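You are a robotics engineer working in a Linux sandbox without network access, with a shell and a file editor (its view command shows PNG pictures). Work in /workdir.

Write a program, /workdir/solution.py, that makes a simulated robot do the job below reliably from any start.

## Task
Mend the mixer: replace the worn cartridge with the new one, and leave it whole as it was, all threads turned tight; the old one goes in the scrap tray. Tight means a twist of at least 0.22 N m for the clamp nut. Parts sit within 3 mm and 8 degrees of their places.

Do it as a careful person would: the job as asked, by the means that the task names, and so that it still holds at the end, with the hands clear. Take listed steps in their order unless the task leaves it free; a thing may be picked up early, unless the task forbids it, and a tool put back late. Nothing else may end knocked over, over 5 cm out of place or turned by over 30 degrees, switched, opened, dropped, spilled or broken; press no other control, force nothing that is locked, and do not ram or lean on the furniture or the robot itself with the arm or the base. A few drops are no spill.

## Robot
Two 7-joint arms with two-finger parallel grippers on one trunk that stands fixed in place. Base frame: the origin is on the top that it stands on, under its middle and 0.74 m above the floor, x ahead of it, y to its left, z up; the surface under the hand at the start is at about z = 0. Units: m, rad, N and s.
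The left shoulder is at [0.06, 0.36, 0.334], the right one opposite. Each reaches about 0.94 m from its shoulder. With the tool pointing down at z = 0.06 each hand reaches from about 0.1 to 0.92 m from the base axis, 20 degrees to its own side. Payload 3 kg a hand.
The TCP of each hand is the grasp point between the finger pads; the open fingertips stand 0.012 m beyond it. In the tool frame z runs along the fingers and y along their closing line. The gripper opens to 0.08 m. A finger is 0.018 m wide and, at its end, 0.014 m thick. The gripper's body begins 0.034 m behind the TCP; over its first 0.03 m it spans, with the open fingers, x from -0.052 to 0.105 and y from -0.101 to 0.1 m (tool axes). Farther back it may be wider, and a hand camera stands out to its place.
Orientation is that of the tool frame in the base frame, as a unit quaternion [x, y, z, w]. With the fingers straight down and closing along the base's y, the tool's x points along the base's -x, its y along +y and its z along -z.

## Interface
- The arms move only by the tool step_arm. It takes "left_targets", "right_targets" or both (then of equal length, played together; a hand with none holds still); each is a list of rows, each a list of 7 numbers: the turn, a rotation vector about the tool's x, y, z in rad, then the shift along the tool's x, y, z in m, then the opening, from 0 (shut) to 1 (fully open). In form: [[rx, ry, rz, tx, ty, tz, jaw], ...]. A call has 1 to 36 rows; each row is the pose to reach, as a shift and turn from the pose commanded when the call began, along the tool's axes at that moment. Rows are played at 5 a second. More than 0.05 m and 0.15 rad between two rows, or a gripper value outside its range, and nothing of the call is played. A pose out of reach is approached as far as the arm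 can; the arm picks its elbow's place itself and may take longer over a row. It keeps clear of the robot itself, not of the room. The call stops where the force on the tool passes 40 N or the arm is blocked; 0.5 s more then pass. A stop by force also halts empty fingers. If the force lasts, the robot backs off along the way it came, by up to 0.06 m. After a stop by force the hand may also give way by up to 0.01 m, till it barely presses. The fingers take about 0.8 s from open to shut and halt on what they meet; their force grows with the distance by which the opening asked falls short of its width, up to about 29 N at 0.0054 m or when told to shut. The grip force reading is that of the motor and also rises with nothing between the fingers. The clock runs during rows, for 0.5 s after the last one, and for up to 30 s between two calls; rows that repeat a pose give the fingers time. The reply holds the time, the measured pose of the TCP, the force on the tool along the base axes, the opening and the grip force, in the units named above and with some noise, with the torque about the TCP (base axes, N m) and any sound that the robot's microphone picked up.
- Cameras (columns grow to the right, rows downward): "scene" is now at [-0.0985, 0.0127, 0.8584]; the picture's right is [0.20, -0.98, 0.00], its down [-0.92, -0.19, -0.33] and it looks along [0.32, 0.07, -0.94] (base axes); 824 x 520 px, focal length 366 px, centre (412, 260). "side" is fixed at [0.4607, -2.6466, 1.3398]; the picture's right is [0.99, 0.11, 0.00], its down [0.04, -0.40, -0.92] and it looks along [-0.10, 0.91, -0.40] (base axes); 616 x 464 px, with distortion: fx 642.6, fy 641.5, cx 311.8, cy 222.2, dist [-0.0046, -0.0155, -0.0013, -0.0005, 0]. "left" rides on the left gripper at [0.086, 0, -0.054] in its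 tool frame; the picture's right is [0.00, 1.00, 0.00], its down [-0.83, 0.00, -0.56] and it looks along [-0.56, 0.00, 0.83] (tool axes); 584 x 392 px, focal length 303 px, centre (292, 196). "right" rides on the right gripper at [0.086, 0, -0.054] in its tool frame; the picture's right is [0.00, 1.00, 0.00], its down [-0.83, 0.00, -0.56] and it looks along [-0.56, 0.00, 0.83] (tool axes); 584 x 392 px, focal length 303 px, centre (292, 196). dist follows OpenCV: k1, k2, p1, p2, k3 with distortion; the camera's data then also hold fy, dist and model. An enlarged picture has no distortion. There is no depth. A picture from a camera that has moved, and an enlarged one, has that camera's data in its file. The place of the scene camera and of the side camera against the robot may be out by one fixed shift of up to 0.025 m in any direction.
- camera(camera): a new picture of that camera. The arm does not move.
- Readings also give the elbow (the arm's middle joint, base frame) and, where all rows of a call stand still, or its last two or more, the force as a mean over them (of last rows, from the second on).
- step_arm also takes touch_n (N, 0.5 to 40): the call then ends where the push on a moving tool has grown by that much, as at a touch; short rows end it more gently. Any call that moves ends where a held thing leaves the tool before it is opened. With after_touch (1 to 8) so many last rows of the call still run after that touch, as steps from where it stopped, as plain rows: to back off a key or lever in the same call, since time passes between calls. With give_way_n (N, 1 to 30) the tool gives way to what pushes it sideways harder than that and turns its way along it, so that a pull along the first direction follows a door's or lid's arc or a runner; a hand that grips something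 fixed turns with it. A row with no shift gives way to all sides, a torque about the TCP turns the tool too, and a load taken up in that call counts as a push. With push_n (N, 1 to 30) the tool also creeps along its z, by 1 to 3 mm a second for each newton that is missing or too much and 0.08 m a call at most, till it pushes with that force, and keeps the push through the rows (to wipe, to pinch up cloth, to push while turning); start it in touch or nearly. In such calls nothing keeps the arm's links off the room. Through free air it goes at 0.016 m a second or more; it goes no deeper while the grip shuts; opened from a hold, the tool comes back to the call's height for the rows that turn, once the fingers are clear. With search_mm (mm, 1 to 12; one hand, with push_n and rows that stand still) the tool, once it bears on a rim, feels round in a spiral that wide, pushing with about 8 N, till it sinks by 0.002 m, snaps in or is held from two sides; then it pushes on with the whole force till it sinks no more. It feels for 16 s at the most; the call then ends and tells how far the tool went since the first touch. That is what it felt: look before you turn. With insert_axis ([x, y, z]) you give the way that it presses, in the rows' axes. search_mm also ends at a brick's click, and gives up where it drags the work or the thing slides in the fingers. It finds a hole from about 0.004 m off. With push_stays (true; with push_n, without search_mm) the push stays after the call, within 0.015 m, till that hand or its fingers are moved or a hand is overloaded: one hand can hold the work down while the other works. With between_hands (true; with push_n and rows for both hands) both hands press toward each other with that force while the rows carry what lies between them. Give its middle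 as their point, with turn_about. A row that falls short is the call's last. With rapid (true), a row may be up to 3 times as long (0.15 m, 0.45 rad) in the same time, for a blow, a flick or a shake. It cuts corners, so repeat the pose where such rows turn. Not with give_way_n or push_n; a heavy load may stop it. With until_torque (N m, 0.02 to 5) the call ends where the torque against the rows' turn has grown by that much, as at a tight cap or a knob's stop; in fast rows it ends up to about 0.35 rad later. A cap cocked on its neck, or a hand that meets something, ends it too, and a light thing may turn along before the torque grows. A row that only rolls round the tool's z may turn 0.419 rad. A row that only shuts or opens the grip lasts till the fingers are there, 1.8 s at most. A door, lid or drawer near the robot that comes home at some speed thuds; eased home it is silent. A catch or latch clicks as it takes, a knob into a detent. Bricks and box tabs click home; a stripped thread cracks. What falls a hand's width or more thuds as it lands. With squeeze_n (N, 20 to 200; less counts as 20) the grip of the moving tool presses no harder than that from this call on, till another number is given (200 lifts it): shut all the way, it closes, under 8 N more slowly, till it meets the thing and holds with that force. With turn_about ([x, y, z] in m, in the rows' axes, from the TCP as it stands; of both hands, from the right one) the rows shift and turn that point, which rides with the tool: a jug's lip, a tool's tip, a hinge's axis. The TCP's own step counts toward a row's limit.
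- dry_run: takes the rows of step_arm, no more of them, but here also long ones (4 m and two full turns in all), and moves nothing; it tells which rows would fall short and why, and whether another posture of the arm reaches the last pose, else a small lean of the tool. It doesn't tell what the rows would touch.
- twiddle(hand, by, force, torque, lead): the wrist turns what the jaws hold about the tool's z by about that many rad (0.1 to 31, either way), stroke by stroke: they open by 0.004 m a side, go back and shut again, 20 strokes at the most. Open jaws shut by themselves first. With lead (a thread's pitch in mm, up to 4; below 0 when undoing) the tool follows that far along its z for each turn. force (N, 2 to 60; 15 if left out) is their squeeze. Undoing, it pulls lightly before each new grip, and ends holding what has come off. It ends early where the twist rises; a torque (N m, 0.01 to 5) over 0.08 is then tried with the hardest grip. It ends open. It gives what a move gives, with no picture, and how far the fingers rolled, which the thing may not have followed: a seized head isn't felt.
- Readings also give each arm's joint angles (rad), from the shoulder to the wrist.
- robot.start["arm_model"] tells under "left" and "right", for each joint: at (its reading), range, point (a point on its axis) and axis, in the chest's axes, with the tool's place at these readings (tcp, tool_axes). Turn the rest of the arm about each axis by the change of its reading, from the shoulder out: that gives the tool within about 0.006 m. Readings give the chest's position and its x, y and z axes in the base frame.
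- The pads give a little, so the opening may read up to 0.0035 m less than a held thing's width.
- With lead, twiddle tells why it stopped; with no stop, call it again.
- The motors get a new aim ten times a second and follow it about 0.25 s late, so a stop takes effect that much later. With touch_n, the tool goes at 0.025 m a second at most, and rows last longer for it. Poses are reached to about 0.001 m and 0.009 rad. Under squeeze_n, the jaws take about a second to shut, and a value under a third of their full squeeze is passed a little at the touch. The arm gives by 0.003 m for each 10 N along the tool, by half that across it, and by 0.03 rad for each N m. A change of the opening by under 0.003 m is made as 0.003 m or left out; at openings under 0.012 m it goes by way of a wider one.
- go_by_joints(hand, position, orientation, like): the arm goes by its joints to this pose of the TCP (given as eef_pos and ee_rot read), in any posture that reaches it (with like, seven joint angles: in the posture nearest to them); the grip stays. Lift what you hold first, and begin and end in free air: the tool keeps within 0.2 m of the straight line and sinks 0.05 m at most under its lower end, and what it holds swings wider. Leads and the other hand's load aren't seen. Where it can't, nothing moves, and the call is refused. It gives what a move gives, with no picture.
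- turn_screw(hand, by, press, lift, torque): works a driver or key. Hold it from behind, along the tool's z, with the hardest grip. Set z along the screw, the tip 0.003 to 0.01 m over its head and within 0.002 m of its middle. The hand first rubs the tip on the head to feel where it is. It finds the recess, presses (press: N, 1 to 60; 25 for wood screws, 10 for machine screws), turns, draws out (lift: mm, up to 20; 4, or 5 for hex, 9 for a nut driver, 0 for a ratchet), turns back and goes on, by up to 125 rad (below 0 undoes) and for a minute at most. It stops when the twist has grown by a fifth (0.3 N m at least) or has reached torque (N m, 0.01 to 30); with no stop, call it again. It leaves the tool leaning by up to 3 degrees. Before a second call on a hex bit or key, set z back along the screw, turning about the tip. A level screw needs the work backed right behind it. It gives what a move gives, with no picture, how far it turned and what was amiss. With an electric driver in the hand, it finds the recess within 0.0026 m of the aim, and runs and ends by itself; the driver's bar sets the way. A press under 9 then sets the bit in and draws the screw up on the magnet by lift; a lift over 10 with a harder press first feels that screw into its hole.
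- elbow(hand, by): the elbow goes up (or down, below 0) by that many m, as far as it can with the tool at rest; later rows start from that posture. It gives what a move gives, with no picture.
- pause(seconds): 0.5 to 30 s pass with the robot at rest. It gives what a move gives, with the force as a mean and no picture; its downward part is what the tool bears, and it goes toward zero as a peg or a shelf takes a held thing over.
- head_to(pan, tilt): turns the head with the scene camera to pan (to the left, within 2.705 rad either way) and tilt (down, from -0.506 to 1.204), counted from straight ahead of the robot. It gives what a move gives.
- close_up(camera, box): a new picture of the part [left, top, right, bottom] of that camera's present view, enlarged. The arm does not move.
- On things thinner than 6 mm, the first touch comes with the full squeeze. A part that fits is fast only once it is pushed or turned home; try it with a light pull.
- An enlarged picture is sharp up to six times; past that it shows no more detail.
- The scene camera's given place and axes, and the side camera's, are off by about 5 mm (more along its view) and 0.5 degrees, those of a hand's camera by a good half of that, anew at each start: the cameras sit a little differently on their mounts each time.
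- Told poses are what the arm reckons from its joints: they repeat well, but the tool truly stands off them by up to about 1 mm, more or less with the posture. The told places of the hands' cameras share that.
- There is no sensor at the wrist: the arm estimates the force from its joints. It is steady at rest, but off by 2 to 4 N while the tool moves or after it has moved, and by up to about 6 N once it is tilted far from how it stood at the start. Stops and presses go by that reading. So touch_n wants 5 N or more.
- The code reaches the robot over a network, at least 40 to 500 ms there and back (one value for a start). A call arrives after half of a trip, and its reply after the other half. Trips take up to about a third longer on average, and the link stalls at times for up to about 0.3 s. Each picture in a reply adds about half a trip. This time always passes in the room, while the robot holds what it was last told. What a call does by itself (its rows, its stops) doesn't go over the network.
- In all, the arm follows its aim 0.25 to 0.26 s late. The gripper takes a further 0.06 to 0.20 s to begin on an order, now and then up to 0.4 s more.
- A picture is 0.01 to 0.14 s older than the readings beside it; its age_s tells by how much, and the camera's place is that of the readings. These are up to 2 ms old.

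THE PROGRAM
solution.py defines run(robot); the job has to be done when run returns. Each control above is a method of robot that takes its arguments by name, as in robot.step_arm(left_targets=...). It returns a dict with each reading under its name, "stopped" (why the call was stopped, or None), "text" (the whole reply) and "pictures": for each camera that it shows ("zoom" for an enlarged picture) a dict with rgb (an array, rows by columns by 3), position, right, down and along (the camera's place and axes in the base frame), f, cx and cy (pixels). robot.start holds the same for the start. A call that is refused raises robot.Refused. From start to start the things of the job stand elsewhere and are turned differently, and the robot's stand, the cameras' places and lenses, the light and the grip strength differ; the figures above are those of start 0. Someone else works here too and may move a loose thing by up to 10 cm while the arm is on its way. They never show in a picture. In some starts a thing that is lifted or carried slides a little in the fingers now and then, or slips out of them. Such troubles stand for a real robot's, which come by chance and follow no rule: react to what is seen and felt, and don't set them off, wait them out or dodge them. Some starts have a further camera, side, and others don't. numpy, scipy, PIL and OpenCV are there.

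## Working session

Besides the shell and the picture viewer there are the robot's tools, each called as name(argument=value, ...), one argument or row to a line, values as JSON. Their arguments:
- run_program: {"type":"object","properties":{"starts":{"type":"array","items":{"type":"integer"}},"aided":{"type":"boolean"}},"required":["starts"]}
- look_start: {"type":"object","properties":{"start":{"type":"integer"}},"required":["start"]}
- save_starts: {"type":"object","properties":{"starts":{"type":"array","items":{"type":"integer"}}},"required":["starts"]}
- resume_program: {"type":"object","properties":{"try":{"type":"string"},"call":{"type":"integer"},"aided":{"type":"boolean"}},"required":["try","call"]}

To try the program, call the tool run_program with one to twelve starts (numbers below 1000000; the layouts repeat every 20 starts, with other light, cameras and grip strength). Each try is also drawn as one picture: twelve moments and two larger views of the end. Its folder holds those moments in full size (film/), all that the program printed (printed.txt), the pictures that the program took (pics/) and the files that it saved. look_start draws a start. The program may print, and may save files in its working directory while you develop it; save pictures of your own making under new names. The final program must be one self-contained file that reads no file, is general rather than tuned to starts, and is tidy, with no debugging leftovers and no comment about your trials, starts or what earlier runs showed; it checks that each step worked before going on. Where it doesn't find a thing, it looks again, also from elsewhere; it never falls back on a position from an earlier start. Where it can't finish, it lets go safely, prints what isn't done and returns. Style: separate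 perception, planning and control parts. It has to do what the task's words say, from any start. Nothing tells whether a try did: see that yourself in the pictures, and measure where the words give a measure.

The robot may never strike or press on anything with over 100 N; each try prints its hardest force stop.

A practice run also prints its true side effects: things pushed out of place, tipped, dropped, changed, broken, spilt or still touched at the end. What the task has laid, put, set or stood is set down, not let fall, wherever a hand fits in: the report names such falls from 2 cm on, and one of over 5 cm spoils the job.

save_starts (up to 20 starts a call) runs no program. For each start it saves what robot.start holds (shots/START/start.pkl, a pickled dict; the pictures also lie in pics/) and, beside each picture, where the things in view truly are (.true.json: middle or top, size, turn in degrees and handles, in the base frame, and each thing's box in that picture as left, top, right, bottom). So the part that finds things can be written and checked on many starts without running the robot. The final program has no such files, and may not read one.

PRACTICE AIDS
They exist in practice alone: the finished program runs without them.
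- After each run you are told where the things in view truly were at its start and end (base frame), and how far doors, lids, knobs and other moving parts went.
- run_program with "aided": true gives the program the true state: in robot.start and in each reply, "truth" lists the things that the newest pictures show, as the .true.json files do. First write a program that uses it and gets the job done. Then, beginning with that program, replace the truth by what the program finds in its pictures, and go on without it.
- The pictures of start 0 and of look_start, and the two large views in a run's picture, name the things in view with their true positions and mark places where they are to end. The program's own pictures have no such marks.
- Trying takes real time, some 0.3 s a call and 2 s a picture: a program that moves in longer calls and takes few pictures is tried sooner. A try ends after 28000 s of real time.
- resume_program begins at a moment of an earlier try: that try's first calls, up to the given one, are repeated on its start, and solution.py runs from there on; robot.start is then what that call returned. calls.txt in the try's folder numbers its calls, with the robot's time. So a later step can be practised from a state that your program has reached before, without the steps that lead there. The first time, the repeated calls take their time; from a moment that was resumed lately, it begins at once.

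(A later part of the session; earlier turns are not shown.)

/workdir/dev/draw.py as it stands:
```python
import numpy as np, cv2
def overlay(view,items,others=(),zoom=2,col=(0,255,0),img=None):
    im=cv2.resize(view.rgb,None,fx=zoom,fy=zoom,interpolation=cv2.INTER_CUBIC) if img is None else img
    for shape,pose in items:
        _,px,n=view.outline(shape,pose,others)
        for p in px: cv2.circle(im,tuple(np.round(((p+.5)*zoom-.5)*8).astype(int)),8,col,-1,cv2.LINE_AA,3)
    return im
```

```bash
cd /workdir && cat src/70_job.py; cat dev/trace.py dev/p_drop.py
```

```text
# =============================================================================
# The job
# =============================================================================

NUT_PITCH = 0.0015
THREAD = 0.004             # how far above its seat the nut rests when it is off its thread
NUT_TORQUE = 0.4           # N m, well over the 0.22 that count as tight
STROKE, STROKES = 2.4, 16  # the angle of one stroke on the nut, and how many are tried
PUSH_FITS = ("sleeve", "lever")
TRIES = 10


class Job(Worker):
    """The steps of mending the mixer."""

    def steps(self):
        """(what is to be done, how) in order."""
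        yield "find the mixer, the tray and the new cartridge", self.get_bearings
        for name in reversed(STACK):
            yield f"take off the {PARTS[name].title}", partial(self.set_aside, name)
        yield "put the worn cartridge in the scrap tray", self.scrap
        for name in ("new", *STACK):
            yield f"fit the {PARTS[name].title}", partial(self.fit, name)
        yield "see that the worn cartridge is in the tray, and clear the hands", self.finish

    def persist(self, step):
        """Do a step; after a trouble, free the hand and take the step up from where things stand."""
        for attempt in range(1, TRIES + 1):
            try:
                if attempt > 1:
                    self.recover()
                return step()
            except Trouble as trouble:
                if attempt == TRIES:
                    raise
                print(f"trying again: {trouble}")

    def get_bearings(self):
        world, scene = self.world, self.cameras["scene"]
        for side in self.arms:
            self.rest(side)
        scene.mount = None
        view = scene.view()
        seen = find_mixer(view)
        if seen is None:
            raise Trouble("the mixer is not to be seen")
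        world.mixer = Pose.level(seen.origin * [1, 1, 0], seen.heading)
        world.fitted = ["old", *STACK]
        world.leaflet = find_leaflet(view, world.sights("leaflet"))
        self.calibrate(working_side(world))
        scene.mount = Pose((world.mixer.origin - seen.origin) @ view.told.axes, np.eye(3))
        self.survey()
        view = scene.view(world.mixer.origin, 0.6)
        new = best_of(find_anywhere(view, world, "new", world.sights("new")), MAYBE)
        if new is None:
            self.locate("new")
        else:
            world.loose["new"] = new
            self.doubt("new", new.outer(PARTS["new"].shape.middle))

    # --- taking apart --------------------------------------------------------

    def reach_round(self, name, rise=0.0):
        """Bring the working hand's open fingers round a part on the mixer."""
        side = working_side(self.world)
        move = self.go(plan_removals(self.world, side, name, self.arms[side].tool))
        self.arm.close_in(move.tool.shifted(rise * UP))

    def take_off(self, name):
        """Take the topmost part off the mixer."""
        if name == "nut":
            self.reach_round(name, THREAD)
            self.unscrew()
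        else:
            self.reach_round(name)
            self.grip(name, self.world.seat(name))
        self.world.fitted.remove(name)
        self.lift_clear()

    def wind_up(self, stroke):
        """Turn the open hand round the nut to where a stroke of this angle begins. Short strokes
        about the wrist's middle leave the arm's posture as it is."""
        arm, part = self.arm, PARTS["nut"]
        place = self.world.seat("nut").origin + (THREAD + part.grip) * UP
        start = Pose(place, tool_axes(bearing(place - SHOULDERS[arm.side]) + stroke / 2))
        arm.set_opening(part.width + 0.012)
        stance = stance_of(arm.side, start)
        arm.travel([tool_at(arm.side, step) for step in stances_along([arm.stance, stance])])
        arm.close_in(start, steps=0)

    def unscrew(self):
        """Undo the nut stroke by stroke, until it follows a light pull."""
        arm = self.arm
        for _ in range(STROKES):
            self.wind_up(-STROKE)
            self.close_on("nut")
            arm.roll(-STROKE, -STROKE / (2 * np.pi) * NUT_PITCH)
            held = arm.tool.inverse() @ self.world.seat("nut").shifted(THREAD * UP)
            if self.comes_free(14.0):
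                return self.note_held("nut", arm.tool @ held)
        raise Trouble("the clamp nut does not come off its thread")

    def note_if_threaded(self):
        """A nut that has dropped back on its thread may have caught in it."""
        world = self.world
        self.locate("nut")
        nut, resting = world.loose["nut"], world.seat("nut").shifted(THREAD / 2 * UP)
        if np.linalg.norm(nut.origin - resting.origin) < THREAD and nut.tilt < 0.1:
            self.note_fitted("nut")

    def is_set_aside(self, name):
        """Whether a part is off the mixer and out of the tray."""
        self.locate(name)
        middle = self.world.loose[name].outer(PARTS[name].shape.middle)
        return self.world.floor(middle) == 0.0 and middle[2] < 0.05

    def set_aside(self, name):
        takers = [working_side(self.world)]
        if name == "nut" and name not in self.world.fitted:
            self.note_if_threaded()
        if name in self.world.fitted:
            self.take_off(name)
            self.put_on_bench(takers)
        if not self.is_set_aside(name):
            self.pick_up(name, takers)
            self.put_on_bench(takers)
            if not self.is_set_aside(name):
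                raise Trouble(f"the {PARTS[name].title} is not on the bench")

    def in_tray(self, name):
        self.locate(name)
        points = self.world.tray.inner(self.world.loose[name].outer(PARTS[name].shape.points))
        return (np.abs(points[:, :2]).max(0) < TRAY.high[:2]).all() and points[:, 2].min() < 0.012

    def scrap(self):
        """Stand the worn cartridge in the tray, by way of the bench if no hand reaches both."""
        for _ in range(5):
            self.survey()
            if self.world.tray is None:
                raise Trouble("the scrap tray is not to be seen")
            takers = tray_takers(self.world)
            if "old" in self.world.fitted:
                self.take_off("old")
            else:
                self.pick_up("old", takers)
            if self.arm.side in takers:
                self.put_in_tray()
                if self.in_tray("old"):
                    return
            else:
                self.put_on_bench(takers)
        raise Trouble("the worn cartridge does not get into the tray")

    # --- putting together ----------------------------------------------------

    def fit(self, name):
        """Take a part, standing it up or handing it over first if need be, and fit it."""
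        world, side = self.world, working_side(self.world)
        if name in world.fitted:
            self.take_off(name)
            self.put_on_bench([side])
        for _ in range(6):
            self.pick_up(name, [side], to_fit=True)
            if self.arm.side == side and plan_fittings(world, side, name, self.held):
                self.insert(name)
                return self.check_seated(name)
            self.put_on_bench([side])
        raise Trouble(f"there is no hold on the {PARTS[name].title} with which to fit it")

    def foot_height(self):
        """How far the held part is above its seat."""
        return (self.arm.tool @ self.held).origin[2] - PARTS[self.load].seat

    def insert(self, name):
        world, arm, part = self.world, self.arm, PARTS[name]
        moves = rank_at_mixer(world, name, plan_fittings(world, arm.side, name, self.held), arm.tool)
        above = (world.summit + 0.015 - part.seat) * UP
        move = self.go((replace(move, tool=move.tool.shifted(above)) for move in moves), back=0.0)
        self.check_hold()
        seated = min((move.tool for move in plan_fittings(world, arm.side, name, self.held) or [move]),
                     key=lambda tool: np.linalg.norm(turn_between(tool.axes, arm.tool.axes)))
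        arm.sounds = ""
        self.slide_on(name, seated)
        if name in PUSH_FITS:
            self.press_home()
        self.let_go()
        if name == "nut":
            self.screw_down()

    def slide_on(self, name, seated):
        """Lower the part over the mixer until it bears on its seat, its catch or its thread."""
        arm, part = self.arm, PARTS[name]
        slack = {"nut": 0.0065, "sleeve": 0.006, "lever": 0.005}.get(name, 0.0025)
        for rise in (0.008, 0.005, 0.002):
            if arm.feel_to(seated.shifted((part.entry - part.seat + rise) * UP), 10.0, 0.004):
                break
        for _ in range(4):
            arm.feel_to(arm.tool.shifted(-(self.foot_height() + 0.004) * UP))
            if self.foot_height() > slack:
                self.check_hold()
            if self.foot_height() <= slack:
                return
            if name == "new" and self.foot_height() < 0.008:
                arm.press_and_twist(6.0, 0.16 * np.sin(np.linspace(0, 2 * np.pi, 21)))
            else:
                arm.press(9.0, search_mm=4)
        raise Trouble(f"the {part.title} does not go on")

    def press_home(self):
        for force in (15, 22, 30, 30):
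            if "snap" not in self.arm.sounds:
                self.arm.press(force)
        if "snap" not in self.arm.sounds:
            raise Trouble(f"the {PARTS[self.load].title} does not snap home")

    def screw_down(self):
        """Turn the nut, which rests on its thread, until two strokes running end at the torque."""
        arm, tight = self.arm, 0
        self.note_fitted("nut")
        self.reach_round("nut", THREAD)
        for _ in range(STROKES):
            self.wind_up(STROKE)
            stop = arm.twiddle(by=STROKE, force=30, lead=1000 * NUT_PITCH, torque=NUT_TORQUE)
            tight = tight + 1 if "torque asked for" in stop else 0
            if tight == 2:
                arm.set_opening(finger_room("nut")[0])
                return arm.move_to(backed(arm.tool, HOVER), 0.015)
        raise Trouble("the clamp nut does not get tight")

    def check_seated(self, name):
        seat = self.world.seat(name)
        sighting = measure_on_mixer(self.view_of(name, seat, 0.02), name, seat, self.screens(name))
        if sighting.merit < MAYBE or not close_to(sighting.pose, seat, 0.003, 0.1):
            raise Trouble(f"the {PARTS[name].title} is not on its seat")
        self.note_fitted(name)

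    def note_fitted(self, name):
        self.world.loose.pop(name, None)
        self.leads.pop(name, None)
        if name not in self.world.fitted:
            self.world.fitted.append(name)

    def finish(self):
        world = self.world
        tray = world.tray
        self.survey()
        if np.linalg.norm(world.tray.origin - tray.origin) > 0.015:
            self.doubt("old", world.tray.origin)
        if not self.in_tray("old"):
            self.scrap()
        for side in self.arms:
            self.rest(side)


def run(robot):
    job = Job(robot)
    steps = list(job.steps())
    for index, (_, step) in enumerate(steps):
        try:
            job.persist(step)
        except Trouble as trouble:
            with suppress(Trouble):
                job.recover()
            job.give_up()
            print(f"Stopped: {trouble}. Not done:", "; ".join(what for what, _ in steps[index:]))
            return
    print("The mixer is whole again, and the worn cartridge is in the scrap tray.")
# ---- dev tracing
import builtins, time as _time, traceback as _tb, functools as _ft
np.set_printoptions(suppress=True,precision=1,linewidth=200)
_LOG=open('log.txt','w'); _S=dict(truth={},t=0,n=0,job=None,depth=0,cpu=_time.process_time())
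_NAMES={'mixer lever':'lever','cover sleeve':'sleeve','clamp nut':'nut','pressure ring':'ring','worn cartridge':'old','new cartridge':'new','scrap tray':'tray'}
def log(*a): builtins.print(f"{_S['n']:4d} {_S['t']:6.1f}",'  '*_S['depth'],*a,file=_LOG,flush=True)
class _Robot:
    def __init__(s,r): s._r=r; s.start=r.start; s.Refused=r.Refused; s._take(r.start)
    def _take(s,rep):
        _S['t']=rep.get('time_s',_S['t'])
        for t in rep.get('truth') or []:
            if t['name'] in _NAMES: _S['truth'][_NAMES[t['name']]]=dict(t,at=_S['n'])
    def __getattr__(s,k):
        def f(**a):
            _S['n']+=1
            try: rep=getattr(s._r,k)(**a)
            except s.Refused as e: log('REFUSED',k,str(e)[:200]); raise
            s._take(rep); txt=rep['text']; j=_S['job']
            notes=[l[l.find('(row'):][:110] if k=='dry_run' else l[:150] for l in txt.split('\n') if l.startswith(('heard','fingers rolled')) or 'out of reach' in l or 'fall short' in l or (a.get('search_mm') and 'search' in l)]
            st=rep.get('stopped') or ''
            if (notes or st or k in('twiddle','elbow','go_by_joints') or 'push_n' in a) and j:
                sd=j.arm.side
                log('.',k,{x:y for x,y in a.items() if x in('push_n','search_mm','touch_n')} or '','TOUCH' if 'as much as' in st else st[:110],*notes,*((np.array(rep[sd+'_eef_pos'])*1000,rep[sd+'_contact_force'],rep[sd+'_joint angles'] if k in('twiddle','elbow','go_by_joints') else '') if k!='dry_run' else ()))
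            return rep
        return f
def _err(n,pose):
    t=_S['truth'].get(n)
    if pose is None: return 'None'
    s=f"at{pose.origin*1000} tilt {np.degrees(pose.tilt):.0f}"
    if t is None or 'centre' not in t: return s
    P=pose.outer(PARTS[n].shape.points); c=(P.min(0)+P.max(0))/2
    if t['tilt']<8:
        h=np.radians(t['yaw']-90); o=np.array([*t['centre'][:2],t['foot_top_z'][0]])-unit(h)*{'lever':.0298,'new':.0015,'old':.0015}.get(n,0)
        s+=f" ERR{(pose.origin-o)*1000}"+(f" dh {np.degrees(wrap(pose.heading-h)):.1f}" if n in('lever','new') else '')
    else: s+=f" ERR~{(pose.outer(PARTS[n].shape.middle)-t['centre'])*1000}"
    return s+f" (true tilt {t['tilt']}{'' if t['at']>=_S['n']-1 else ' stale'})"
def _wrap(owner,name,after=None,quiet=False):
    f=owner[name] if isinstance(owner,dict) else getattr(owner,name)
    @_ft.wraps(f)
    def g(*a,**k):
        if not quiet: log('>',name,*[x if isinstance(x,(str,list)) else x*1000 for x in a if isinstance(x,(str,np.ndarray))]); _S['depth']+=1
        try: r=f(*a,**k)
        except Trouble as e:
            if not getattr(e,'_l',0): log('!!',name,e); e._l=1
            raise
        finally: _S['depth']-=not quiet
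        if after: log('=',name,after(r,*a,**k))
        return r
    owner.__setitem__(name,g) if isinstance(owner,dict) else setattr(owner,name,g)
for _n in 'set_aside scrap fit finish pick_up put_on_bench put_in_tray recover hunt insert survey unwind unscrew screw_down'.split(): _wrap(Job,_n)
_wrap(Job,'calibrate',lambda r,j,s:f"{j.cameras[s].mount.origin*1000} {Rotation.from_matrix(j.cameras[s].mount.axes).as_rotvec()*1000} mixer {j.world.mixer.origin*1000} {np.degrees(j.world.mixer.heading):.1f} "+_err('sleeve',j.world.seat('sleeve')),True)
_wrap(Job,'inspect',lambda r,j,n,s:_err(n,r))
_wrap(Job,'go',lambda r,j,*a,**k:f"{r.side} {r.tool.origin*1000} twist,pitch,roll {np.degrees(stance_of(r.side,r.tool)[3:]).round()}",True)
_wrap(Job,'check_hold',lambda r,j:f"{j.load} {j.held.origin*1000} lean {np.degrees(lean_of(j.held)):.1f} o {j.arm.opening} "+_err(j.load,j.arm.tool@j.held),True)
_G=globals(); _best=best_of
def best_of(s,least):
    _S['merit']=f"m{s[0].merit:.2f}({s[0].edges:.2f},{s[0].colour:.2f},{s[0].shown:.2f})" if s else 'none'; return _best(s,least)
_wrap(_G,'find_again',lambda r,v,n,*a,**k:f"{n} {_S['merit']} "+_err(n,r),True)
_wrap(_G,'find_in_hand',lambda r,*a:_S['merit']+(' NOT SEEN' if r is None else ''),True)
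_wrap(_G,'find_tray',lambda r,*a:f"{_S['merit']} {None if r is None else r.origin*1000} true {_S['truth'].get('tray',{}).get('top')}",True)
_wrap(_G,'examine',lambda r,v,w,n,*a:f"{n} {len(v)} m{r[0]:.2f} "+_err(n,r[1][-1]),True)
_wrap(_G,'turn_to_tab',lambda r,v,p,*a:f"lead {r[1]:.1f} "+_err('new',p[-1].turned(r[0]*p[-1].axes[:,2])),True)
_wrap(_G,'measure_on_mixer',lambda r,v,n,*a:f"{n} m{r.merit:.2f} "+_err(n,r.pose),True)
_wrap(_G,'find_anywhere',lambda r,v,w,n,*a:f"{n} "+' | '.join(f"m{s.merit:.2f} {(s.pose.origin*1000).round()} t{np.degrees(s.pose.tilt):.0f}" for s in r[:3])+f" TRUE {_S['truth'].get(n,{}).get('centre')} {_S['truth'].get(n,{}).get('tilt')}",True)
_wrap(_G,'is_bare',lambda r,*a:str(r),True)
import pickle as _pk
_REC=[]
def _plain(x):
    if isinstance(x,View): return ('View',x.told.origin,x.centre,x.focal,_plain(x.camera),_plain(x.told))
    if isinstance(x,Pose): return ('Pose',x.origin,x.axes)
    if isinstance(x,World): return ('World',{k:_plain(v) for k,v in vars(x).items() if k not in('bench','bare')})
    if isinstance(x,Shape): return ('Shape',next((k for k,v in _G.items() if v is x),None) or next((k for k,v in PARTS.items() if v.shape is x),None) or 2*float(x.blocks[0].pose.origin[1]-x.blocks[0].half[1]))
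    if isinstance(x,dict): return {k:_plain(v) for k,v in x.items()}
    if isinstance(x,(list,tuple)): return [_plain(v) for v in x]
    return x
def _record(name):
    f=_G[name]
    def g(*a):
        _REC.append(dict(fn=name,n=_S['n'],args=_plain(a),truth=dict(_S['truth']))); return f(*a)
    _G[name]=g
for _n in 'find_in_hand find_again examine measure_on_mixer find_anywhere fit_mount plan_grasps'.split(): _record(_n)
_init=Job.__init__
def _init2(s,r): _init(s,r); _S['job']=s
Job.__init__=_init2
_run=run
def run(robot):
    try: _run(_Robot(robot))
    except Exception: log(_tb.format_exc()); builtins.print(_tb.format_exc()[-900:])
    _pk.dump(_REC,open('rec.pkl','wb')); builtins.print('cpu',round(_time.process_time()-_S['cpu']),'calls',_S['n'])
_rng=np.random.default_rng(); _drops={}; _atravel=Arm.travel; _jtravel=Job.travel
DROPS=dict(lever=2,sleeve=2,nut=1,ring=1,old=1,new=2)
def _travel(self,move,back=0.0):
    name=self.load
    if name and not _S.get('rescuing') and _drops.get(name,0)<DROPS[name] and _rng.random()<.6:
        def cutshort(arm,poses,opening=None):
            Arm.travel=_atravel
            k=int(_rng.integers(1,max(2,min(len(poses),20)))); rows=arm.rows((poses+poses[-1:]*3)[:k+2])
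            for row in rows[arm.side+'_targets'][k-1:]: row[6]=1.0
            arm.call('step_arm',**rows); arm.set_opening(0.0); _drops[name]=_drops.get(name,0)+1
            log('DROPPED',name,arm.tool.origin*1000); raise Slipped('(dropped for practice)')
        Arm.travel=cutshort
    try: return _jtravel(self,move,back)
    finally: Arm.travel=_atravel
Job.travel=_travel
TRIES=12
```

```bash
cd /workdir && cat lg; W=190 ./lg 025_start6 | tail -70
```

```text
#!/bin/bash
# lg RUNGLOB [pattern] : filtered log
for d in /workdir/runs/$1; do echo "## $(basename $d)"; if [ -n "$2" ]; then grep -E "$2" $d/log.txt; else cat $d/log.txt; fi | sed 's/  */ /g' | cut -c1-${W:-190} | awk '{k=($4=="dry_run"); if(k&&p){c++}else{if(c)print "   (+"c" dry)"; c=0; print}; p=k}'; done
 617 1286.6 = go right [121.5 100.7 240. ] twist,pitch,roll [-8. -0. 0.]
 618 1286.6 = find_anywhere old m0.22 [262. 97. 88.] t30 TRUE [0.28, 0.1, 0.104] 0
 620 1293.2 = go right [201.5 -37.9 240. ] twist,pitch,roll [89. -0. 0.]
 621 1293.2 = find_anywhere old m0.21 [277. 96. 72.] t3 TRUE [0.28, 0.1, 0.104] 0
 623 1299.1 = go right [361.5 -37.9 240. ] twist,pitch,roll [24. -0. -0.]
 624 1299.1 = find_anywhere old m0.16 [283. 92. 101.] t14 TRUE [0.28, 0.1, 0.104] 0
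 624 1299.1 !! hunt the worn cartridge is nowhere to be seen
 624 1299.1 > recover
 625 1301.7 > scrap
 625 1301.7 > survey
 629 1307.9 = find_tray m0.51(0.58,0.66,1.00) [250.6 -97.4 0. ] true None
 629 1307.9 > pick_up old
 629 1307.9 > hunt old [251.4 -92.9 148.3]
 632 1321.9 = go right [251.4 -92.9 240. ] twist,pitch,roll [32. -0. -0.]
 633 1321.9 = find_anywhere old m0.11 [273. 82. 89.] t32 TRUE [0.28, 0.1, 0.104] 0
 633 1321.9 > survey
 637 1329.9 = find_tray m0.52(0.60,0.66,1.00) [250.6 -97.6 -0. ] true None
 638 1329.9 = find_anywhere old m0.35 [292. 99. 81.] t30 TRUE [0.28, 0.1, 0.104] 0
 638 1329.9 > inspect old [273. 98.7 111. ]
 641 1342.2 = go right [273. 98.7 210. ] twist,pitch,roll [20. -0. 0.]
 642 1342.2 = examine old 1 m0.27 at[292.7 104.1 77.7] tilt 32 ERR[11.2 4.1 9.7] (true tilt 0 stale)
 644 1348.4 = go right [276.1 93.9 217.1] twist,pitch,roll [-70. -0. 0.]
 645 1348.4 = examine old 2 m0.22 at[270.2 106. 78.1] tilt 31 ERR[-11.3 6. 10.1] (true tilt 0 stale)
 645 1348.4 = inspect None
 645 1348.4 = find_anywhere old m0.35 [294. 103. 78.] t31 TRUE [0.28, 0.1, 0.104] 0
 647 1355.5 = go right [441.5 100.7 240. ] twist,pitch,roll [-17. -0. 0.]
 648 1355.5 = find_anywhere old m0.25 [286. 112. 76.] t30 TRUE [0.28, 0.1, 0.104] 0
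 650 1360.2 = go right [361.5 239.3 240. ] twist,pitch,roll [-4. -0. 0.]
 651 1360.2 = find_anywhere old m0.20 [461. 742. 21.] t90 | m0.19 [464. 749. 21.] t90 | m0.00 [282. 100. 68.] t0 TRUE [0.28, 0.1, 0.104] 0
 653 1366.3 = go right [215.7 225.1 280. ] twist,pitch,roll [-60. -0. 0.]
 654 1366.3 = find_anywhere old m0.00 [282. 100. 68.] t0 TRUE [0.28, 0.1, 0.104] 0
 656 1370.7 = go right [121.5 100.7 240. ] twist,pitch,roll [-8. -0. 0.]
 657 1370.7 = find_anywhere old m0.25 [266. 96. 80.] t31 TRUE [0.28, 0.1, 0.104] 0
 659 1377.1 = go right [201.5 -37.9 240. ] twist,pitch,roll [89. -0. 0.]
 660 1377.1 = find_anywhere old m0.21 [277. 95. 72.] t1 TRUE [0.28, 0.1, 0.104] 0
 662 1382.9 = go right [361.5 -37.9 240. ] twist,pitch,roll [24. -0. -0.]
 663 1382.9 = find_anywhere old m0.16 [282. 92. 102.] t15 TRUE [0.28, 0.1, 0.104] 0
 663 1382.9 !! hunt the worn cartridge is nowhere to be seen
 663 1382.9 > recover
 664 1385.5 > scrap
 664 1385.5 > survey
 668 1391.7 = find_tray m0.53(0.60,0.66,1.00) [250.6 -97.5 -0. ] true None
 668 1391.7 > pick_up old
 668 1391.7 > hunt old [251.4 -92.9 148.3]
 671 1405.8 = go right [251.4 -92.9 240. ] twist,pitch,roll [32. -0. -0.]
 672 1405.8 = find_anywhere old m0.17 [281. 96. 68.] t1 TRUE [0.28, 0.1, 0.104] 0
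 672 1405.8 > survey
 676 1415.5 = find_tray m0.53(0.60,0.66,1.00) [250.6 -97.5 -0. ] true None
 677 1415.5 = find_anywhere old m0.35 [292. 99. 81.] t30 TRUE [0.28, 0.1, 0.104] 0
 677 1415.5 > inspect old [273. 98.6 111. ]
 680 1427.2 = go right [273. 98.6 210. ] twist,pitch,roll [20. -0. 0.]
 681 1427.2 = examine old 1 m0.29 at[292.8 106.2 78.9] tilt 34 ERR[11.3 6.2 10.9] (true tilt 0 stale)
 683 1433.4 = go right [275.8 94.4 217.5] twist,pitch,roll [-70. -0. 0.]
 684 1433.4 = examine old 2 m0.21 at[275.2 108.3 75.6] tilt 30 ERR[-6.3 8.3 7.6] (true tilt 0 stale)
 684 1433.4 = inspect None
 684 1433.4 = find_anywhere old m0.36 [294. 103. 78.] t31 TRUE [0.28, 0.1, 0.104] 0
 686 1441.1 = go right [441.5 100.7 240. ] twist,pitch,roll [-17. -0. 0.]
 687 1441.1 = find_anywhere old m0.25 [286. 112. 77.] t30 TRUE [0.28, 0.1, 0.104] 0
 689 1445.6 = go right [361.5 239.3 240. ] twist,pitch,roll [-4. -0. 0.]
 690 1445.6 = find_anywhere old m0.23 [460. 743. 21.] t90 | m0.20 [462. 744. 21.] t90 | m0.00 [282. 100. 68.] t0 TRUE [0.28, 0.1, 0.104] 0
 692 1452.0 = go right [215.7 225.1 280. ] twist,pitch,roll [-60. -0. 0.]
 693 1452.0 = find_anywhere old m0.00 [282. 100. 68.] t0 TRUE [0.28, 0.1, 0.104] 0
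 695 1456.3 = go right [121.5 100.7 240. ] twist,pitch,roll [-8. -0. 0.]
 696 1456.3 = find_anywhere old m0.22 [262. 97. 88.] t31 TRUE [0.28, 0.1, 0.104] 0
 698 1462.8 = go right [201.5 -37.9 240. ] twist,pitch,roll [89. -0. 0.]
 699 1462.8 = find_anywhere old m0.22 [278. 95. 72.] t4 TRUE [0.28, 0.1, 0.104] 0
 701 1468.6 = go right [361.5 -37.9 240. ] twist,pitch,roll [24. -0. -0.]
 702 1468.6 = find_anywhere old m0.14 [283. 92. 101.] t14 TRUE [0.28, 0.1, 0.104] 0
 702 1468.6 !! hunt the worn cartridge is nowhere to be seen
 702 1468.6 > recover
```

```bash
cd /workdir && cat dev/rec.py dev/t_show.py dev/core.py; ls runs/025_start6 runs/025_start6/film; cat runs/025_start6/printed.txt | cut -c1-400 | tail -30
```

```text
# dev: load recorded perception calls
import pickle,json,glob,os,numpy as np,sys
from PIL import Image
sys.path.insert(0,'/workdir/dev')
from core import source
G=source(); globals().update({k:v for k,v in G.items() if not k.startswith('__')})
np.set_printoptions(suppress=True,precision=1,linewidth=200)
class Run:
    def __init__(s,name):
        s.d='/workdir/runs/'+name; s.rec=pickle.load(open(s.d+'/rec.pkl','rb'))
        s.pics=[(f[:-5]+'.png',json.load(open(f))) for f in sorted(glob.glob(s.d+'/pics/*zoom.json'))]
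    def pic(s,origin,centre,focal,n):
        c=[(i,f,j) for i,(f,j) in enumerate(s.pics) if np.abs(np.array(j['position'])-origin).max()<2e-4 and abs(j['cx']-.5-centre[0])<.11 and abs(j['cy']-.5-centre[1])<.11 and abs(j['f']-focal)<.11]
        assert c,'no pic'
        i,f,j=c[0]; return dict(j,rgb=np.array(Image.open(f).convert('RGB'))),f
    def live(s,x,n=0):
        if isinstance(x,tuple) and x and isinstance(x[0],str):
            if x[0]=='Pose': return Pose(x[1],x[2])
            if x[0]=='View':
                p,f=s.pic(x[1],x[2],x[3],n); v=View(p); v.camera=s.live(x[4]); v.told=s.live(x[5]); v.file=f; return v
            if x[0]=='World': return World(**{k:s.live(v) for k,v in x[1].items()})
            if x[0]=='Shape':
                if isinstance(x[1],float): return fingers(round(x[1],4))
                return PARTS[x[1]].shape if x[1] in PARTS else G[x[1]]
        if isinstance(x,dict): return {k:s.live(v) for k,v in x.items()}
        if isinstance(x,list): return [s.live(v) for v in x]
        return x
    def calls(s,fn):
        for r in s.rec:
            if r['fn']==fn: yield r['n'],s.live(r['args']),r['truth']
def true_pose(n,truth):
    t=truth.get(n)
    if not t or 'centre' not in t or t['tilt']>8: return None
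    h=np.radians(t['yaw']-90)
    return Pose.level(np.array([*t['centre'][:2],t['foot_top_z'][0]])-unit(h)*{'lever':.0298,'new':.0015,'old':.0015}.get(n,0),h)
from rec import *
from draw import overlay; from mont import mont
r=Run(sys.argv[1]); N=[int(x) for x in sys.argv[2:]]; ims=[]; L=[]
for n,a,truth in r.calls('find_anywhere'):
    if n in N:
        v,w,name,scr=a; w.bench=np.ones((len(MAP_X),len(MAP_Y)),bool); f=find_anywhere(v,w,name,scr)
        ims.append(overlay(v,[(PARTS[name].shape,s.pose) for s in f[:3]]+[(LEAFLET,w.leaflet)],scr)); L.append('any %d'%n)
for n,a,truth in r.calls('examine'):
    if n in N:
        m,p=examine(*a); ims.append(overlay(a[0][-1],[(PARTS[a[2]].shape,p[-1])],a[4])); L.append('ex %d m%.2f'%(n,m))
mont(ims,'/tmp/o.png',2,900,L)
# dev: load the sources as one module
import glob,sys,os
sys.path.insert(0,'/workdir/dev')
def source(pattern='/workdir/src/*.py'):
    G={}
    for f in sorted(glob.glob(pattern)): exec(compile(open(f).read(),f,'exec'),G)
    return G
runs/025_start6:
calls.txt
film
film.png
log.txt
pics
printed.txt
rec.pkl
solution.py

runs/025_start6/film:
00_0s.png
01_39s.png
02_96s.png
03_146s.png
04_238s.png
05_332s.png
06_521s.png
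07_724s.png
08_897s.png
09_1048s.png
10_1293s.png
11_1477s.png
trying again: (dropped for practice)
trying again: (dropped for practice)
trying again: (dropped for practice)
trying again: (dropped for practice)
trying again: the worn cartridge is nowhere to be seen
trying again: the worn cartridge is nowhere to be seen
trying again: the worn cartridge is nowhere to be seen
trying again: the worn cartridge is nowhere to be seen
trying again: the worn cartridge is nowhere to be seen
trying again: the worn cartridge is nowhere to be seen
trying again: the worn cartridge is nowhere to be seen
trying again: the worn cartridge is nowhere to be seen
trying again: the worn cartridge is nowhere to be seen
trying again: the worn cartridge is nowhere to be seen
Stopped: the worn cartridge is nowhere to be seen. Not done: put the worn cartridge in the scrap tray; fit the new cartridge; fit the pressure ring; fit the clamp nut; fit the cover sleeve; fit the lever; see that the worn cartridge is in the tray, and clear the hands
cpu 361 calls 706
```

```bash
cd /workdir && W=190 ./lg 025_start6 | awk '/scrap/{f=1} f' | head -50
```

```text
 188 365.9 > scrap
 188 365.9 > survey
 192 375.3 = find_tray m0.62(0.62,0.80,1.00) [250.8 -93.5 -0. ] true None
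 195 385.6 = go right [281.5 100.7 117. ] twist,pitch,roll [25. -0. 0.]
 203 397.1 = find_in_hand m0.55(0.55,0.99,0.82)
 203 397.1 = check_hold old [ 0.5 0.2 49.6] lean -0.1 o 0.0227 at[280.9 100.4 114.8] tilt 0 ERR[-0.6 0.4 46.8] (true tilt 0 stale)
 203 397.1 > put_in_tray
 206 401.4 DROPPED old [251.3 -92.9 148.3]
 206 401.4 !! go (dropped for practice)
 206 401.4 > recover
 209 406.6 > scrap
 209 406.6 > survey
 213 413.2 = find_tray m0.52(0.60,0.65,1.00) [250.3 -97.3 -0. ] true None
 213 413.2 > pick_up old
 213 413.2 > hunt old [251.4 -92.9 148.3]
 216 421.3 = go right [251.4 -92.9 240. ] twist,pitch,roll [32. -0. -0.]
 217 421.3 = find_anywhere old m0.12 [283. 94. 69.] t1 TRUE [0.28, 0.1, 0.104] 0
 217 421.3 > survey
 221 429.6 = find_tray m0.52(0.60,0.65,1.00) [250.2 -97.3 -0. ] true None
 222 429.6 = find_anywhere old m0.36 [292. 99. 81.] t30 TRUE [0.28, 0.1, 0.104] 0
 222 429.6 > inspect old [272.9 98.5 110.9]
 225 441.3 = go right [272.9 98.5 210. ] twist,pitch,roll [20. -0. 0.]
 226 441.3 = examine old 1 m0.28 at[293.8 105.4 78.6] tilt 33 ERR[12.3 5.4 10.6] (true tilt 0 stale)
 228 447.7 = go right [276.4 94.6 217.4] twist,pitch,roll [-70. -0. 0.]
 229 447.7 = examine old 2 m0.23 at[270.4 106.1 80.5] tilt 31 ERR[-11.1 6.1 12.5] (true tilt 0 stale)
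 235 464.5 = go left [282.5 94. 221.3] twist,pitch,roll [ 5. -0. 0.]
 237 465.9 = go left [281.5 100.7 210. ] twist,pitch,roll [ 4. -0. 0.]
 240 470.3 = go left [281.5 100.7 210. ] twist,pitch,roll [-86. -0. 0.]
 244 477.9 = go left [281.5 100.7 210. ] twist,pitch,roll [94. -0. 0.]
 245 477.9 = calibrate [1.4 0.6 3.5] [ 8.8 -2.3 9.5] mixer [281.5 100.7 0. ] 179.6 at[281.5 100.7 88. ] tilt 0 ERR[-118.5 121.7 88. ] (true tilt 0 stale)
 247 482.9 = go left [282.5 94. 221.3] twist,pitch,roll [ 5. -0. 0.]
 248 482.9 = examine old 3 m0.15 at[291.8 95.4 81. ] tilt 31 ERR[10.3 -4.6 13. ] (true tilt 0 stale)
 248 482.9 = inspect None
 248 482.9 = find_anywhere old m0.34 [293. 100. 82.] t31 TRUE [0.28, 0.1, 0.104] 0
 254 501.2 = go right [441.5 100.7 240. ] twist,pitch,roll [28. -0. -0.]
 255 501.2 = find_anywhere old m0.00 [282. 100. 68.] t0 TRUE [0.28, 0.1, 0.104] 0
 257 504.6 = go right [361.5 239.3 240. ] twist,pitch,roll [18. -0. 0.]
 258 504.6 = find_anywhere old m0.00 [282. 100. 68.] t0 TRUE [0.28, 0.1, 0.104] 0
 260 510.0 = go right [215.7 225.1 280. ] twist,pitch,roll [-60. -0. 0.]
 261 510.0 = find_anywhere old m0.00 [282. 100. 68.] t0 TRUE [0.28, 0.1, 0.104] 0
 263 514.2 = go right [121.5 100.7 240. ] twist,pitch,roll [-8. -0. 0.]
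 264 514.2 = find_anywhere old m0.24 [267. 96. 80.] t31 TRUE [0.28, 0.1, 0.104] 0
 266 520.5 = go right [201.5 -37.9 240. ] twist,pitch,roll [89. -0. 0.]
 267 520.5 = find_anywhere old m0.23 [277. 96. 72.] t1 TRUE [0.28, 0.1, 0.104] 0
 269 526.4 = go right [361.5 -37.9 240. ] twist,pitch,roll [24. -0. -0.]
 270 526.4 = find_anywhere old m0.16 [283. 93. 101.] t14 TRUE [0.28, 0.1, 0.104] 0
 270 526.4 !! hunt the worn cartridge is nowhere to be seen
 270 526.4 > recover
 271 529.1 > scrap
 271 529.1 > survey
```

View /workdir/runs/025_start6/film.png

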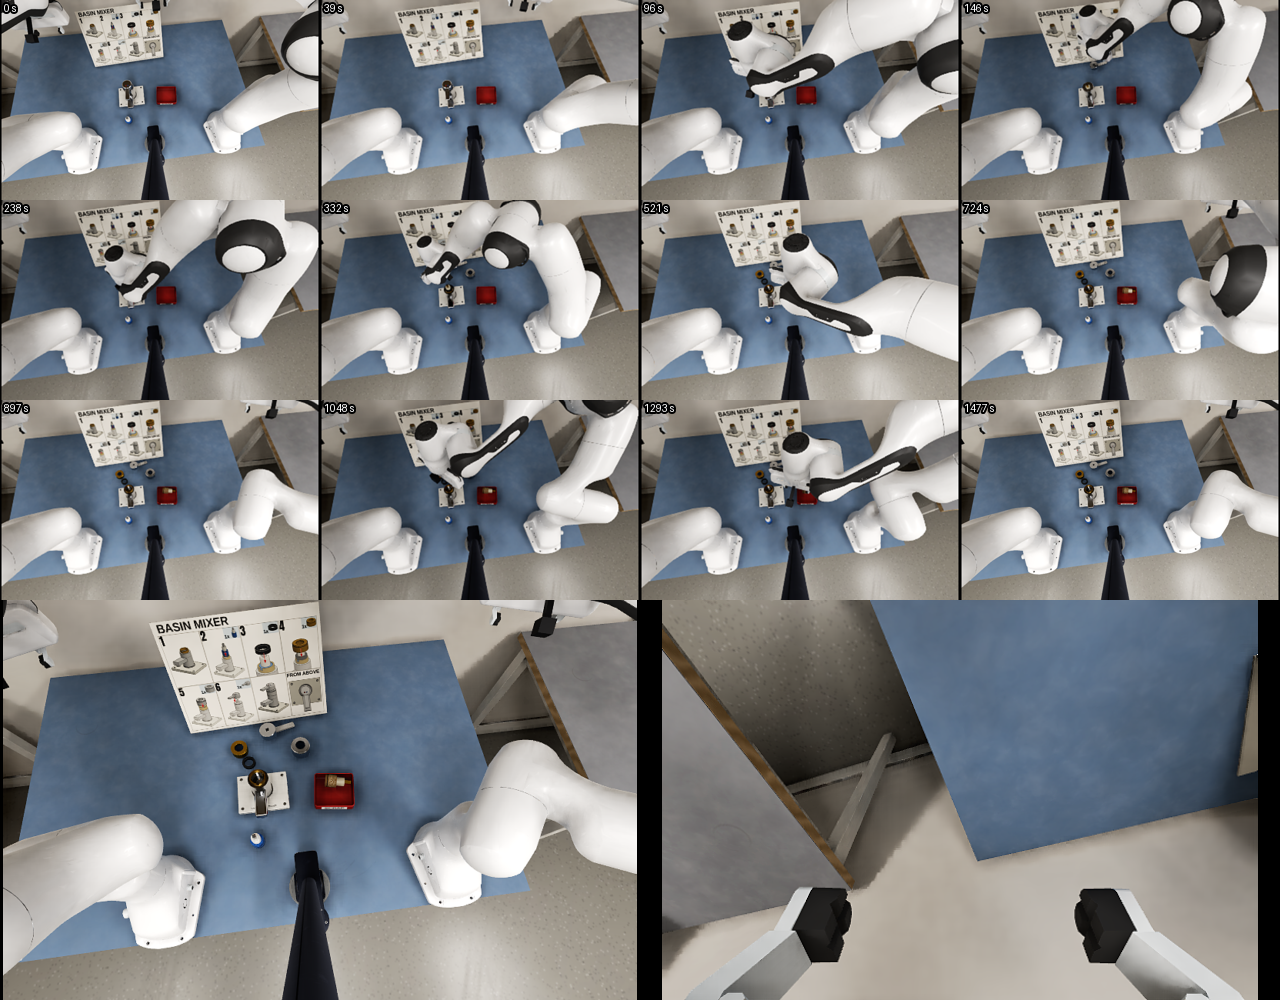

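```bash
cd /workdir && W=200 ./lg 025_start7 | awk '/unscrew/{f=1} f' | head -60; grep -n "twiddle" runs/025_start*/log.txt | sed 's/  */ /g' | cut -c1-260 | head -30
```

```text
 77 142.7 > unscrew
 81 147.6 . step_arm stopped in row 1 (right hand): the force on the tool passed its limit at 41 N (the readings are from after the [181.9 0.4 110.2] [0.0, 1.6, -2.9] 
 81 147.6 !! unscrew the right hand was stopped: stopped in row 1 (right hand): the force on the tool passed its limit at 41 N (the readings are from after the stop); the commanded pose is now the mea
 81 147.6 > recover
 83 150.5 > set_aside nut
 85 153.0 = go right [181.9 0.6 106.5] twist,pitch,roll [31. -0. 0.]
 89 158.7 > unscrew
 94 167.6 . step_arm stopped in row 15 (right hand): the force on the tool passed its limit at 71 N (the readings are from after th [182. -0.1 111.1] [1.1, 1.9, 1.8] 
 94 167.6 !! unscrew the right hand was stopped: stopped in row 15 (right hand): the force on the tool passed its limit at 71 N (the readings are from after the stop); the commanded pose is now the me
 94 167.6 > recover
 96 171.3 > set_aside nut
 98 172.5 = go right [181.9 0.6 106.5] twist,pitch,roll [-29. -0. 0.]
 102 178.2 > unscrew
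 108 190.9 . step_arm {'touch_n': 14.0} TOUCH [181.7 0.6 110.5] [2.0, 2.3, -2.0] 
 114 205.0 . step_arm {'touch_n': 14.0} TOUCH [181.6 0.8 110.4] [-2.6, -4.5, 5.9] 
 121 219.5 . step_arm {'touch_n': 14.0} TOUCH [182. 0.4 110.9] [-1.1, -2.1, 2.5] 
 128 233.8 . step_arm {'touch_n': 14.0} TOUCH [182.6 -0.2 110.6] [9.2, 6.6, -5.1] 
 135 249.0 . step_arm {'touch_n': 14.0} TOUCH [181.7 0.6 111.2] [-0.4, -0.8, -0.9] 
 142 263.5 . step_arm {'touch_n': 14.0} TOUCH [182.3 0.2 111.1] [-0.2, -3.7, 7.1] 
 149 277.8 . step_arm {'touch_n': 14.0} TOUCH [181.8 0.8 111.1] [-1.9, -3.6, 2.2] 
 159 297.1 = find_in_hand m0.52(0.52,0.99,1.00)
 159 297.1 = check_hold nut [ 0.1 0.2 15.7] lean 0.3 o 0.0487 at[182.2 0.2 152.8] tilt 0 ERR[-0.8 0.2 -0.2] (true tilt 0)
 159 297.1 > put_on_bench
 162 300.2 DROPPED nut [208.5 32.6 180.6]
 162 300.2 !! go (dropped for practice)
 162 300.2 > recover
 164 303.0 > set_aside nut
 164 303.0 > hunt nut [208.5 32.6 180.6]
 166 304.9 = go right [208.5 32.6 240. ] twist,pitch,roll [-66. -0. 0.]
 167 304.9 = find_anywhere nut m0.84 [182. 1. 96.] t1 | m0.23 [117. 25. 24.] t90 TRUE [0.182, 0.0, 0.107] 0
 167 304.9 > inspect nut [181.9 0.6 106.9]
 169 310.2 = go right [181.9 0.6 248.5] twist,pitch,roll [-19. -0. 0.]
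 170 310.2 = examine nut 1 m0.74 at[181.5 -0.2 96.2] tilt 1 ERR[-0.5 -0.2 0.2] (true tilt 0)
 172 316.3 = go right [181.6 0. 217.2] twist,pitch,roll [71. -0. 0.]
 173 316.3 = examine nut 2 m0.34 at[180.9 0.1 96.5] tilt 2 ERR[-1.1 0.1 0.5] (true tilt 0)
 176 325.7 = go right [181.2 0.1 217.5] twist,pitch,roll [-109. -0. 0.]
 177 325.7 = examine nut 3 m0.43 at[182.1 0.5 96.3] tilt 2 ERR[0.1 0.5 0.3] (true tilt 0)
 177 325.7 = inspect at[181.8 0.4 96.3] tilt 2 ERR[-0.2 0.4 0.3] (true tilt 0)
 179 331.9 = go right [181.9 0.6 106.5] twist,pitch,roll [-29. -0. 0.]
 183 337.6 > unscrew
 189 350.3 . step_arm {'touch_n': 14.0} TOUCH [182.5 -0. 110.9] [0.4, -2.9, 8.7] 
 195 364.2 . step_arm {'touch_n': 14.0} TOUCH [182.4 0.3 111.6] [-2.4, -5.5, 12.1] 
 201 378.7 . step_arm {'touch_n': 14.0} TOUCH [182.1 0.6 111.3] [-2.7, -7.8, 10.3] 
 207 392.5 . step_arm {'touch_n': 14.0} TOUCH [181.7 0.6 111.4] [0.4, -2.1, -1.2] 
 213 406.1 . step_arm {'touch_n': 14.0} TOUCH [182.4 0. 111.2] [0.5, -1.2, 1.0] 
 219 421.0 . step_arm {'touch_n': 14.0} TOUCH [181.8 0.6 111.5] [4.3, 4.1, -4.1] 
 225 435.1 . step_arm {'touch_n': 14.0} TOUCH [181.3 1.1 111.2] [-0.7, -0.8, -0.7] 
 232 449.3 . step_arm {'touch_n': 14.0} TOUCH [181.6 0.8 111.4] [1.1, -0.6, -0.1] 
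 238 462.9 . step_arm {'touch_n': 14.0} TOUCH [181.9 0.2 111.1] [1.8, -0.1, -0.6] 
 248 481.8 = find_in_hand m0.55(0.55,1.00,0.97)
 248 481.8 = check_hold nut [-1.8 -0.1 15.5] lean 0.1 o 0.0484 at[180.2 1.4 153.3] tilt 0 ERR[-0.8 1.4 -0.7] (true tilt 1)
 248 481.8 > put_on_bench
 250 485.9 = go right [299.9 118.2 15.6] twist,pitch,roll [-27. -0. 0.]
 251 485.9 = is_bare True
 252 485.9 = find_in_hand m0.50(0.50,1.00,0.98)
 252 485.9 = check_hold nut [-1.8 0. 15.4] lean 0.0 o 0.0484 at[300.4 119.5 79.4] tilt 0 ERR[ 0.4 2.5 -1.6] (true tilt 1)
 257 496.1 = find_again nut m0.47(0.47,0.85,1.00) at[300.5 119.1 -0.3] tilt 0 ERR[-0.5 0.1 -0.3] (true tilt 0)
 257 496.1 > set_aside ring
 259 499.5 = go right [181.9 0.6 114.5] twist,pitch,roll [-19. -0. 0.]
 267 511.0 = find_in_hand m0.44(0.44,1.00,1.00)
runs/025_start3/log.txt:134: 270 477.3 . twiddle fingers rolled: 2.409 [232.1 49.5 109.8] [0.1, 0.3, 0.3] [1.082, 0.143, 0.087, 2.583, -0.031, 0.422, 1.223]
runs/025_start3/log.txt:135: 275 493.0 . twiddle fingers rolled: 2.409 [232.3 49.8 109.1] [0.2, -1.2, 0.5] [0.923, 0.148, 0.236, 2.585, -0.068, 0.414, 1.239]
runs/025_start3/log.txt:136: 279 507.9 . twiddle fingers rolled: 2.409 [232.1 49.7 110.4] [0.0, 0.3, 0.0] [0.888, 0.145, 0.269, 2.59, -0.079, 0.408, 1.246]
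runs/025_start3/log.txt:137: 283 522.9 . twiddle fingers rolled: 2.409 [232. 49.6 110. ] [-0.1, -0.9, 0.8] [0.873, 0.148, 0.283, 2.587, -0.106, 0.414, 1.272]
runs/025_start3/log.txt:138: 287 537.8 . twiddle fingers rolled: 2.409 [231.6 49.7 110.4] [-0.4, -0.5, -0.7] [0.853, 0.147, 0.304, 2.585, -0.11, 0.419, 1.281]
runs/025_start3/log.txt:139: 292 553.5 . twiddle fingers rolled: 2.409 [232.7 49.5 109.2] [0.3, -0.8, 0.3] [0.838, 0.152, 0.314, 2.587, -0.105, 0.41, 1.269]
runs/025_start3/log.txt:140: 296 568.1 . twiddle fingers rolled: 2.409 [232.5 50. 110. ] [0.3, -0.6, 0.6] [0.826, 0.15, 0.326, 2.583, -0.112, 0.417, 1.278]
runs/025_start3/log.txt:141: 301 592.4 . twiddle the twist at the wrist rose to the torque asked for fingers rolled: 1.536 [231.7 49.5 109.6] [0.0, -0.8, -0.1] [0.627, 0.166, 0.515, 2.583, -0.199, 0.422, -0.023]
runs/025_start3/log.txt:142: 305 610.5 . twiddle the twist at the wrist rose to the torque asked for fingers rolled: 0.017 [231.1 50.6 110. ] [0.8, -0.4, 0.0] [0.499, 0.182, 0.635, 2.578, -0.257, 0.429, -0.815]
runs/025_start5/log.txt:272: 486 992.0 . twiddle fingers rolled: 2.409 [282.6 99.4 109.8] [1.0, -0.2, -2.3] [1.22, 0.281, -0.094, 2.365, 0.051, 0.496, 1.164]
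runs/025_start5/log.txt:273: 490 1007.4 . twiddle fingers rolled: 2.409 [282.6 99.3 110. ] [0.0, 0.6, 0.3] [1.07, 0.281, 0.047, 2.363, -0.031, 0.501, 1.223]
runs/025_start5/log.txt:274: 495 1024.5 . twiddle fingers rolled: 2.409 [282.8 100. 110.1] [1.7, 0.4, -0.7] [0.965, 0.284, 0.147, 2.363, -0.089, 0.496, 1.26]
runs/025_start5/log.txt:275: 499 1040.4 . twiddle fingers rolled: 2.409 [282.5 99.3 109.8] [1.2, -0.4, -2.2] [0.942, 0.284, 0.169, 2.363, -0.099, 0.501, 1.269]
runs/025_start5/log.txt:276: 503 1056.2 . twiddle fingers rolled: 2.409 [281.9 99.4 110. ] [0.7, -0.1, -1.7] [0.927, 0.284, 0.185, 2.363, -0.117, 0.503, 1.285]
runs/025_start5/log.txt:277: 507 1071.9 . twiddle fingers rolled: 2.409 [282.1 99.5 109.9] [1.6, 2.7, 0.8] [0.909, 0.286, 0.199, 2.363, -0.113, 0.501, 1.285]
runs/025_start5/log.txt:278: 512 1088.6 . twiddle fingers rolled: 2.409 [282.2 99.4 109.3] [1.3, 1.8, -0.1] [0.901, 0.288, 0.208, 2.361, -0.124, 0.501, 1.283]
runs/025_start5/log.txt:279: 516 1112.8 . twiddle the twist at the wrist rose to the torque asked for fingers rolled: 1.553 [282.2 99.3 109.9] [0.7, 0.9, -0.7] [0.677, 0.309, 0.419, 2.358, -0.255, 0.517, 0.147]
runs/025_start5/log.txt:280: 520 1132.2 . twiddle the twist at the wrist rose to the torque asked for fingers rolled: 0.017 [282. 99.2 110.3] [0.2, 0.4, -1.9] [0.508, 0.339, 0.579, 2.353, -0.367, 0.531, -0.696]
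```

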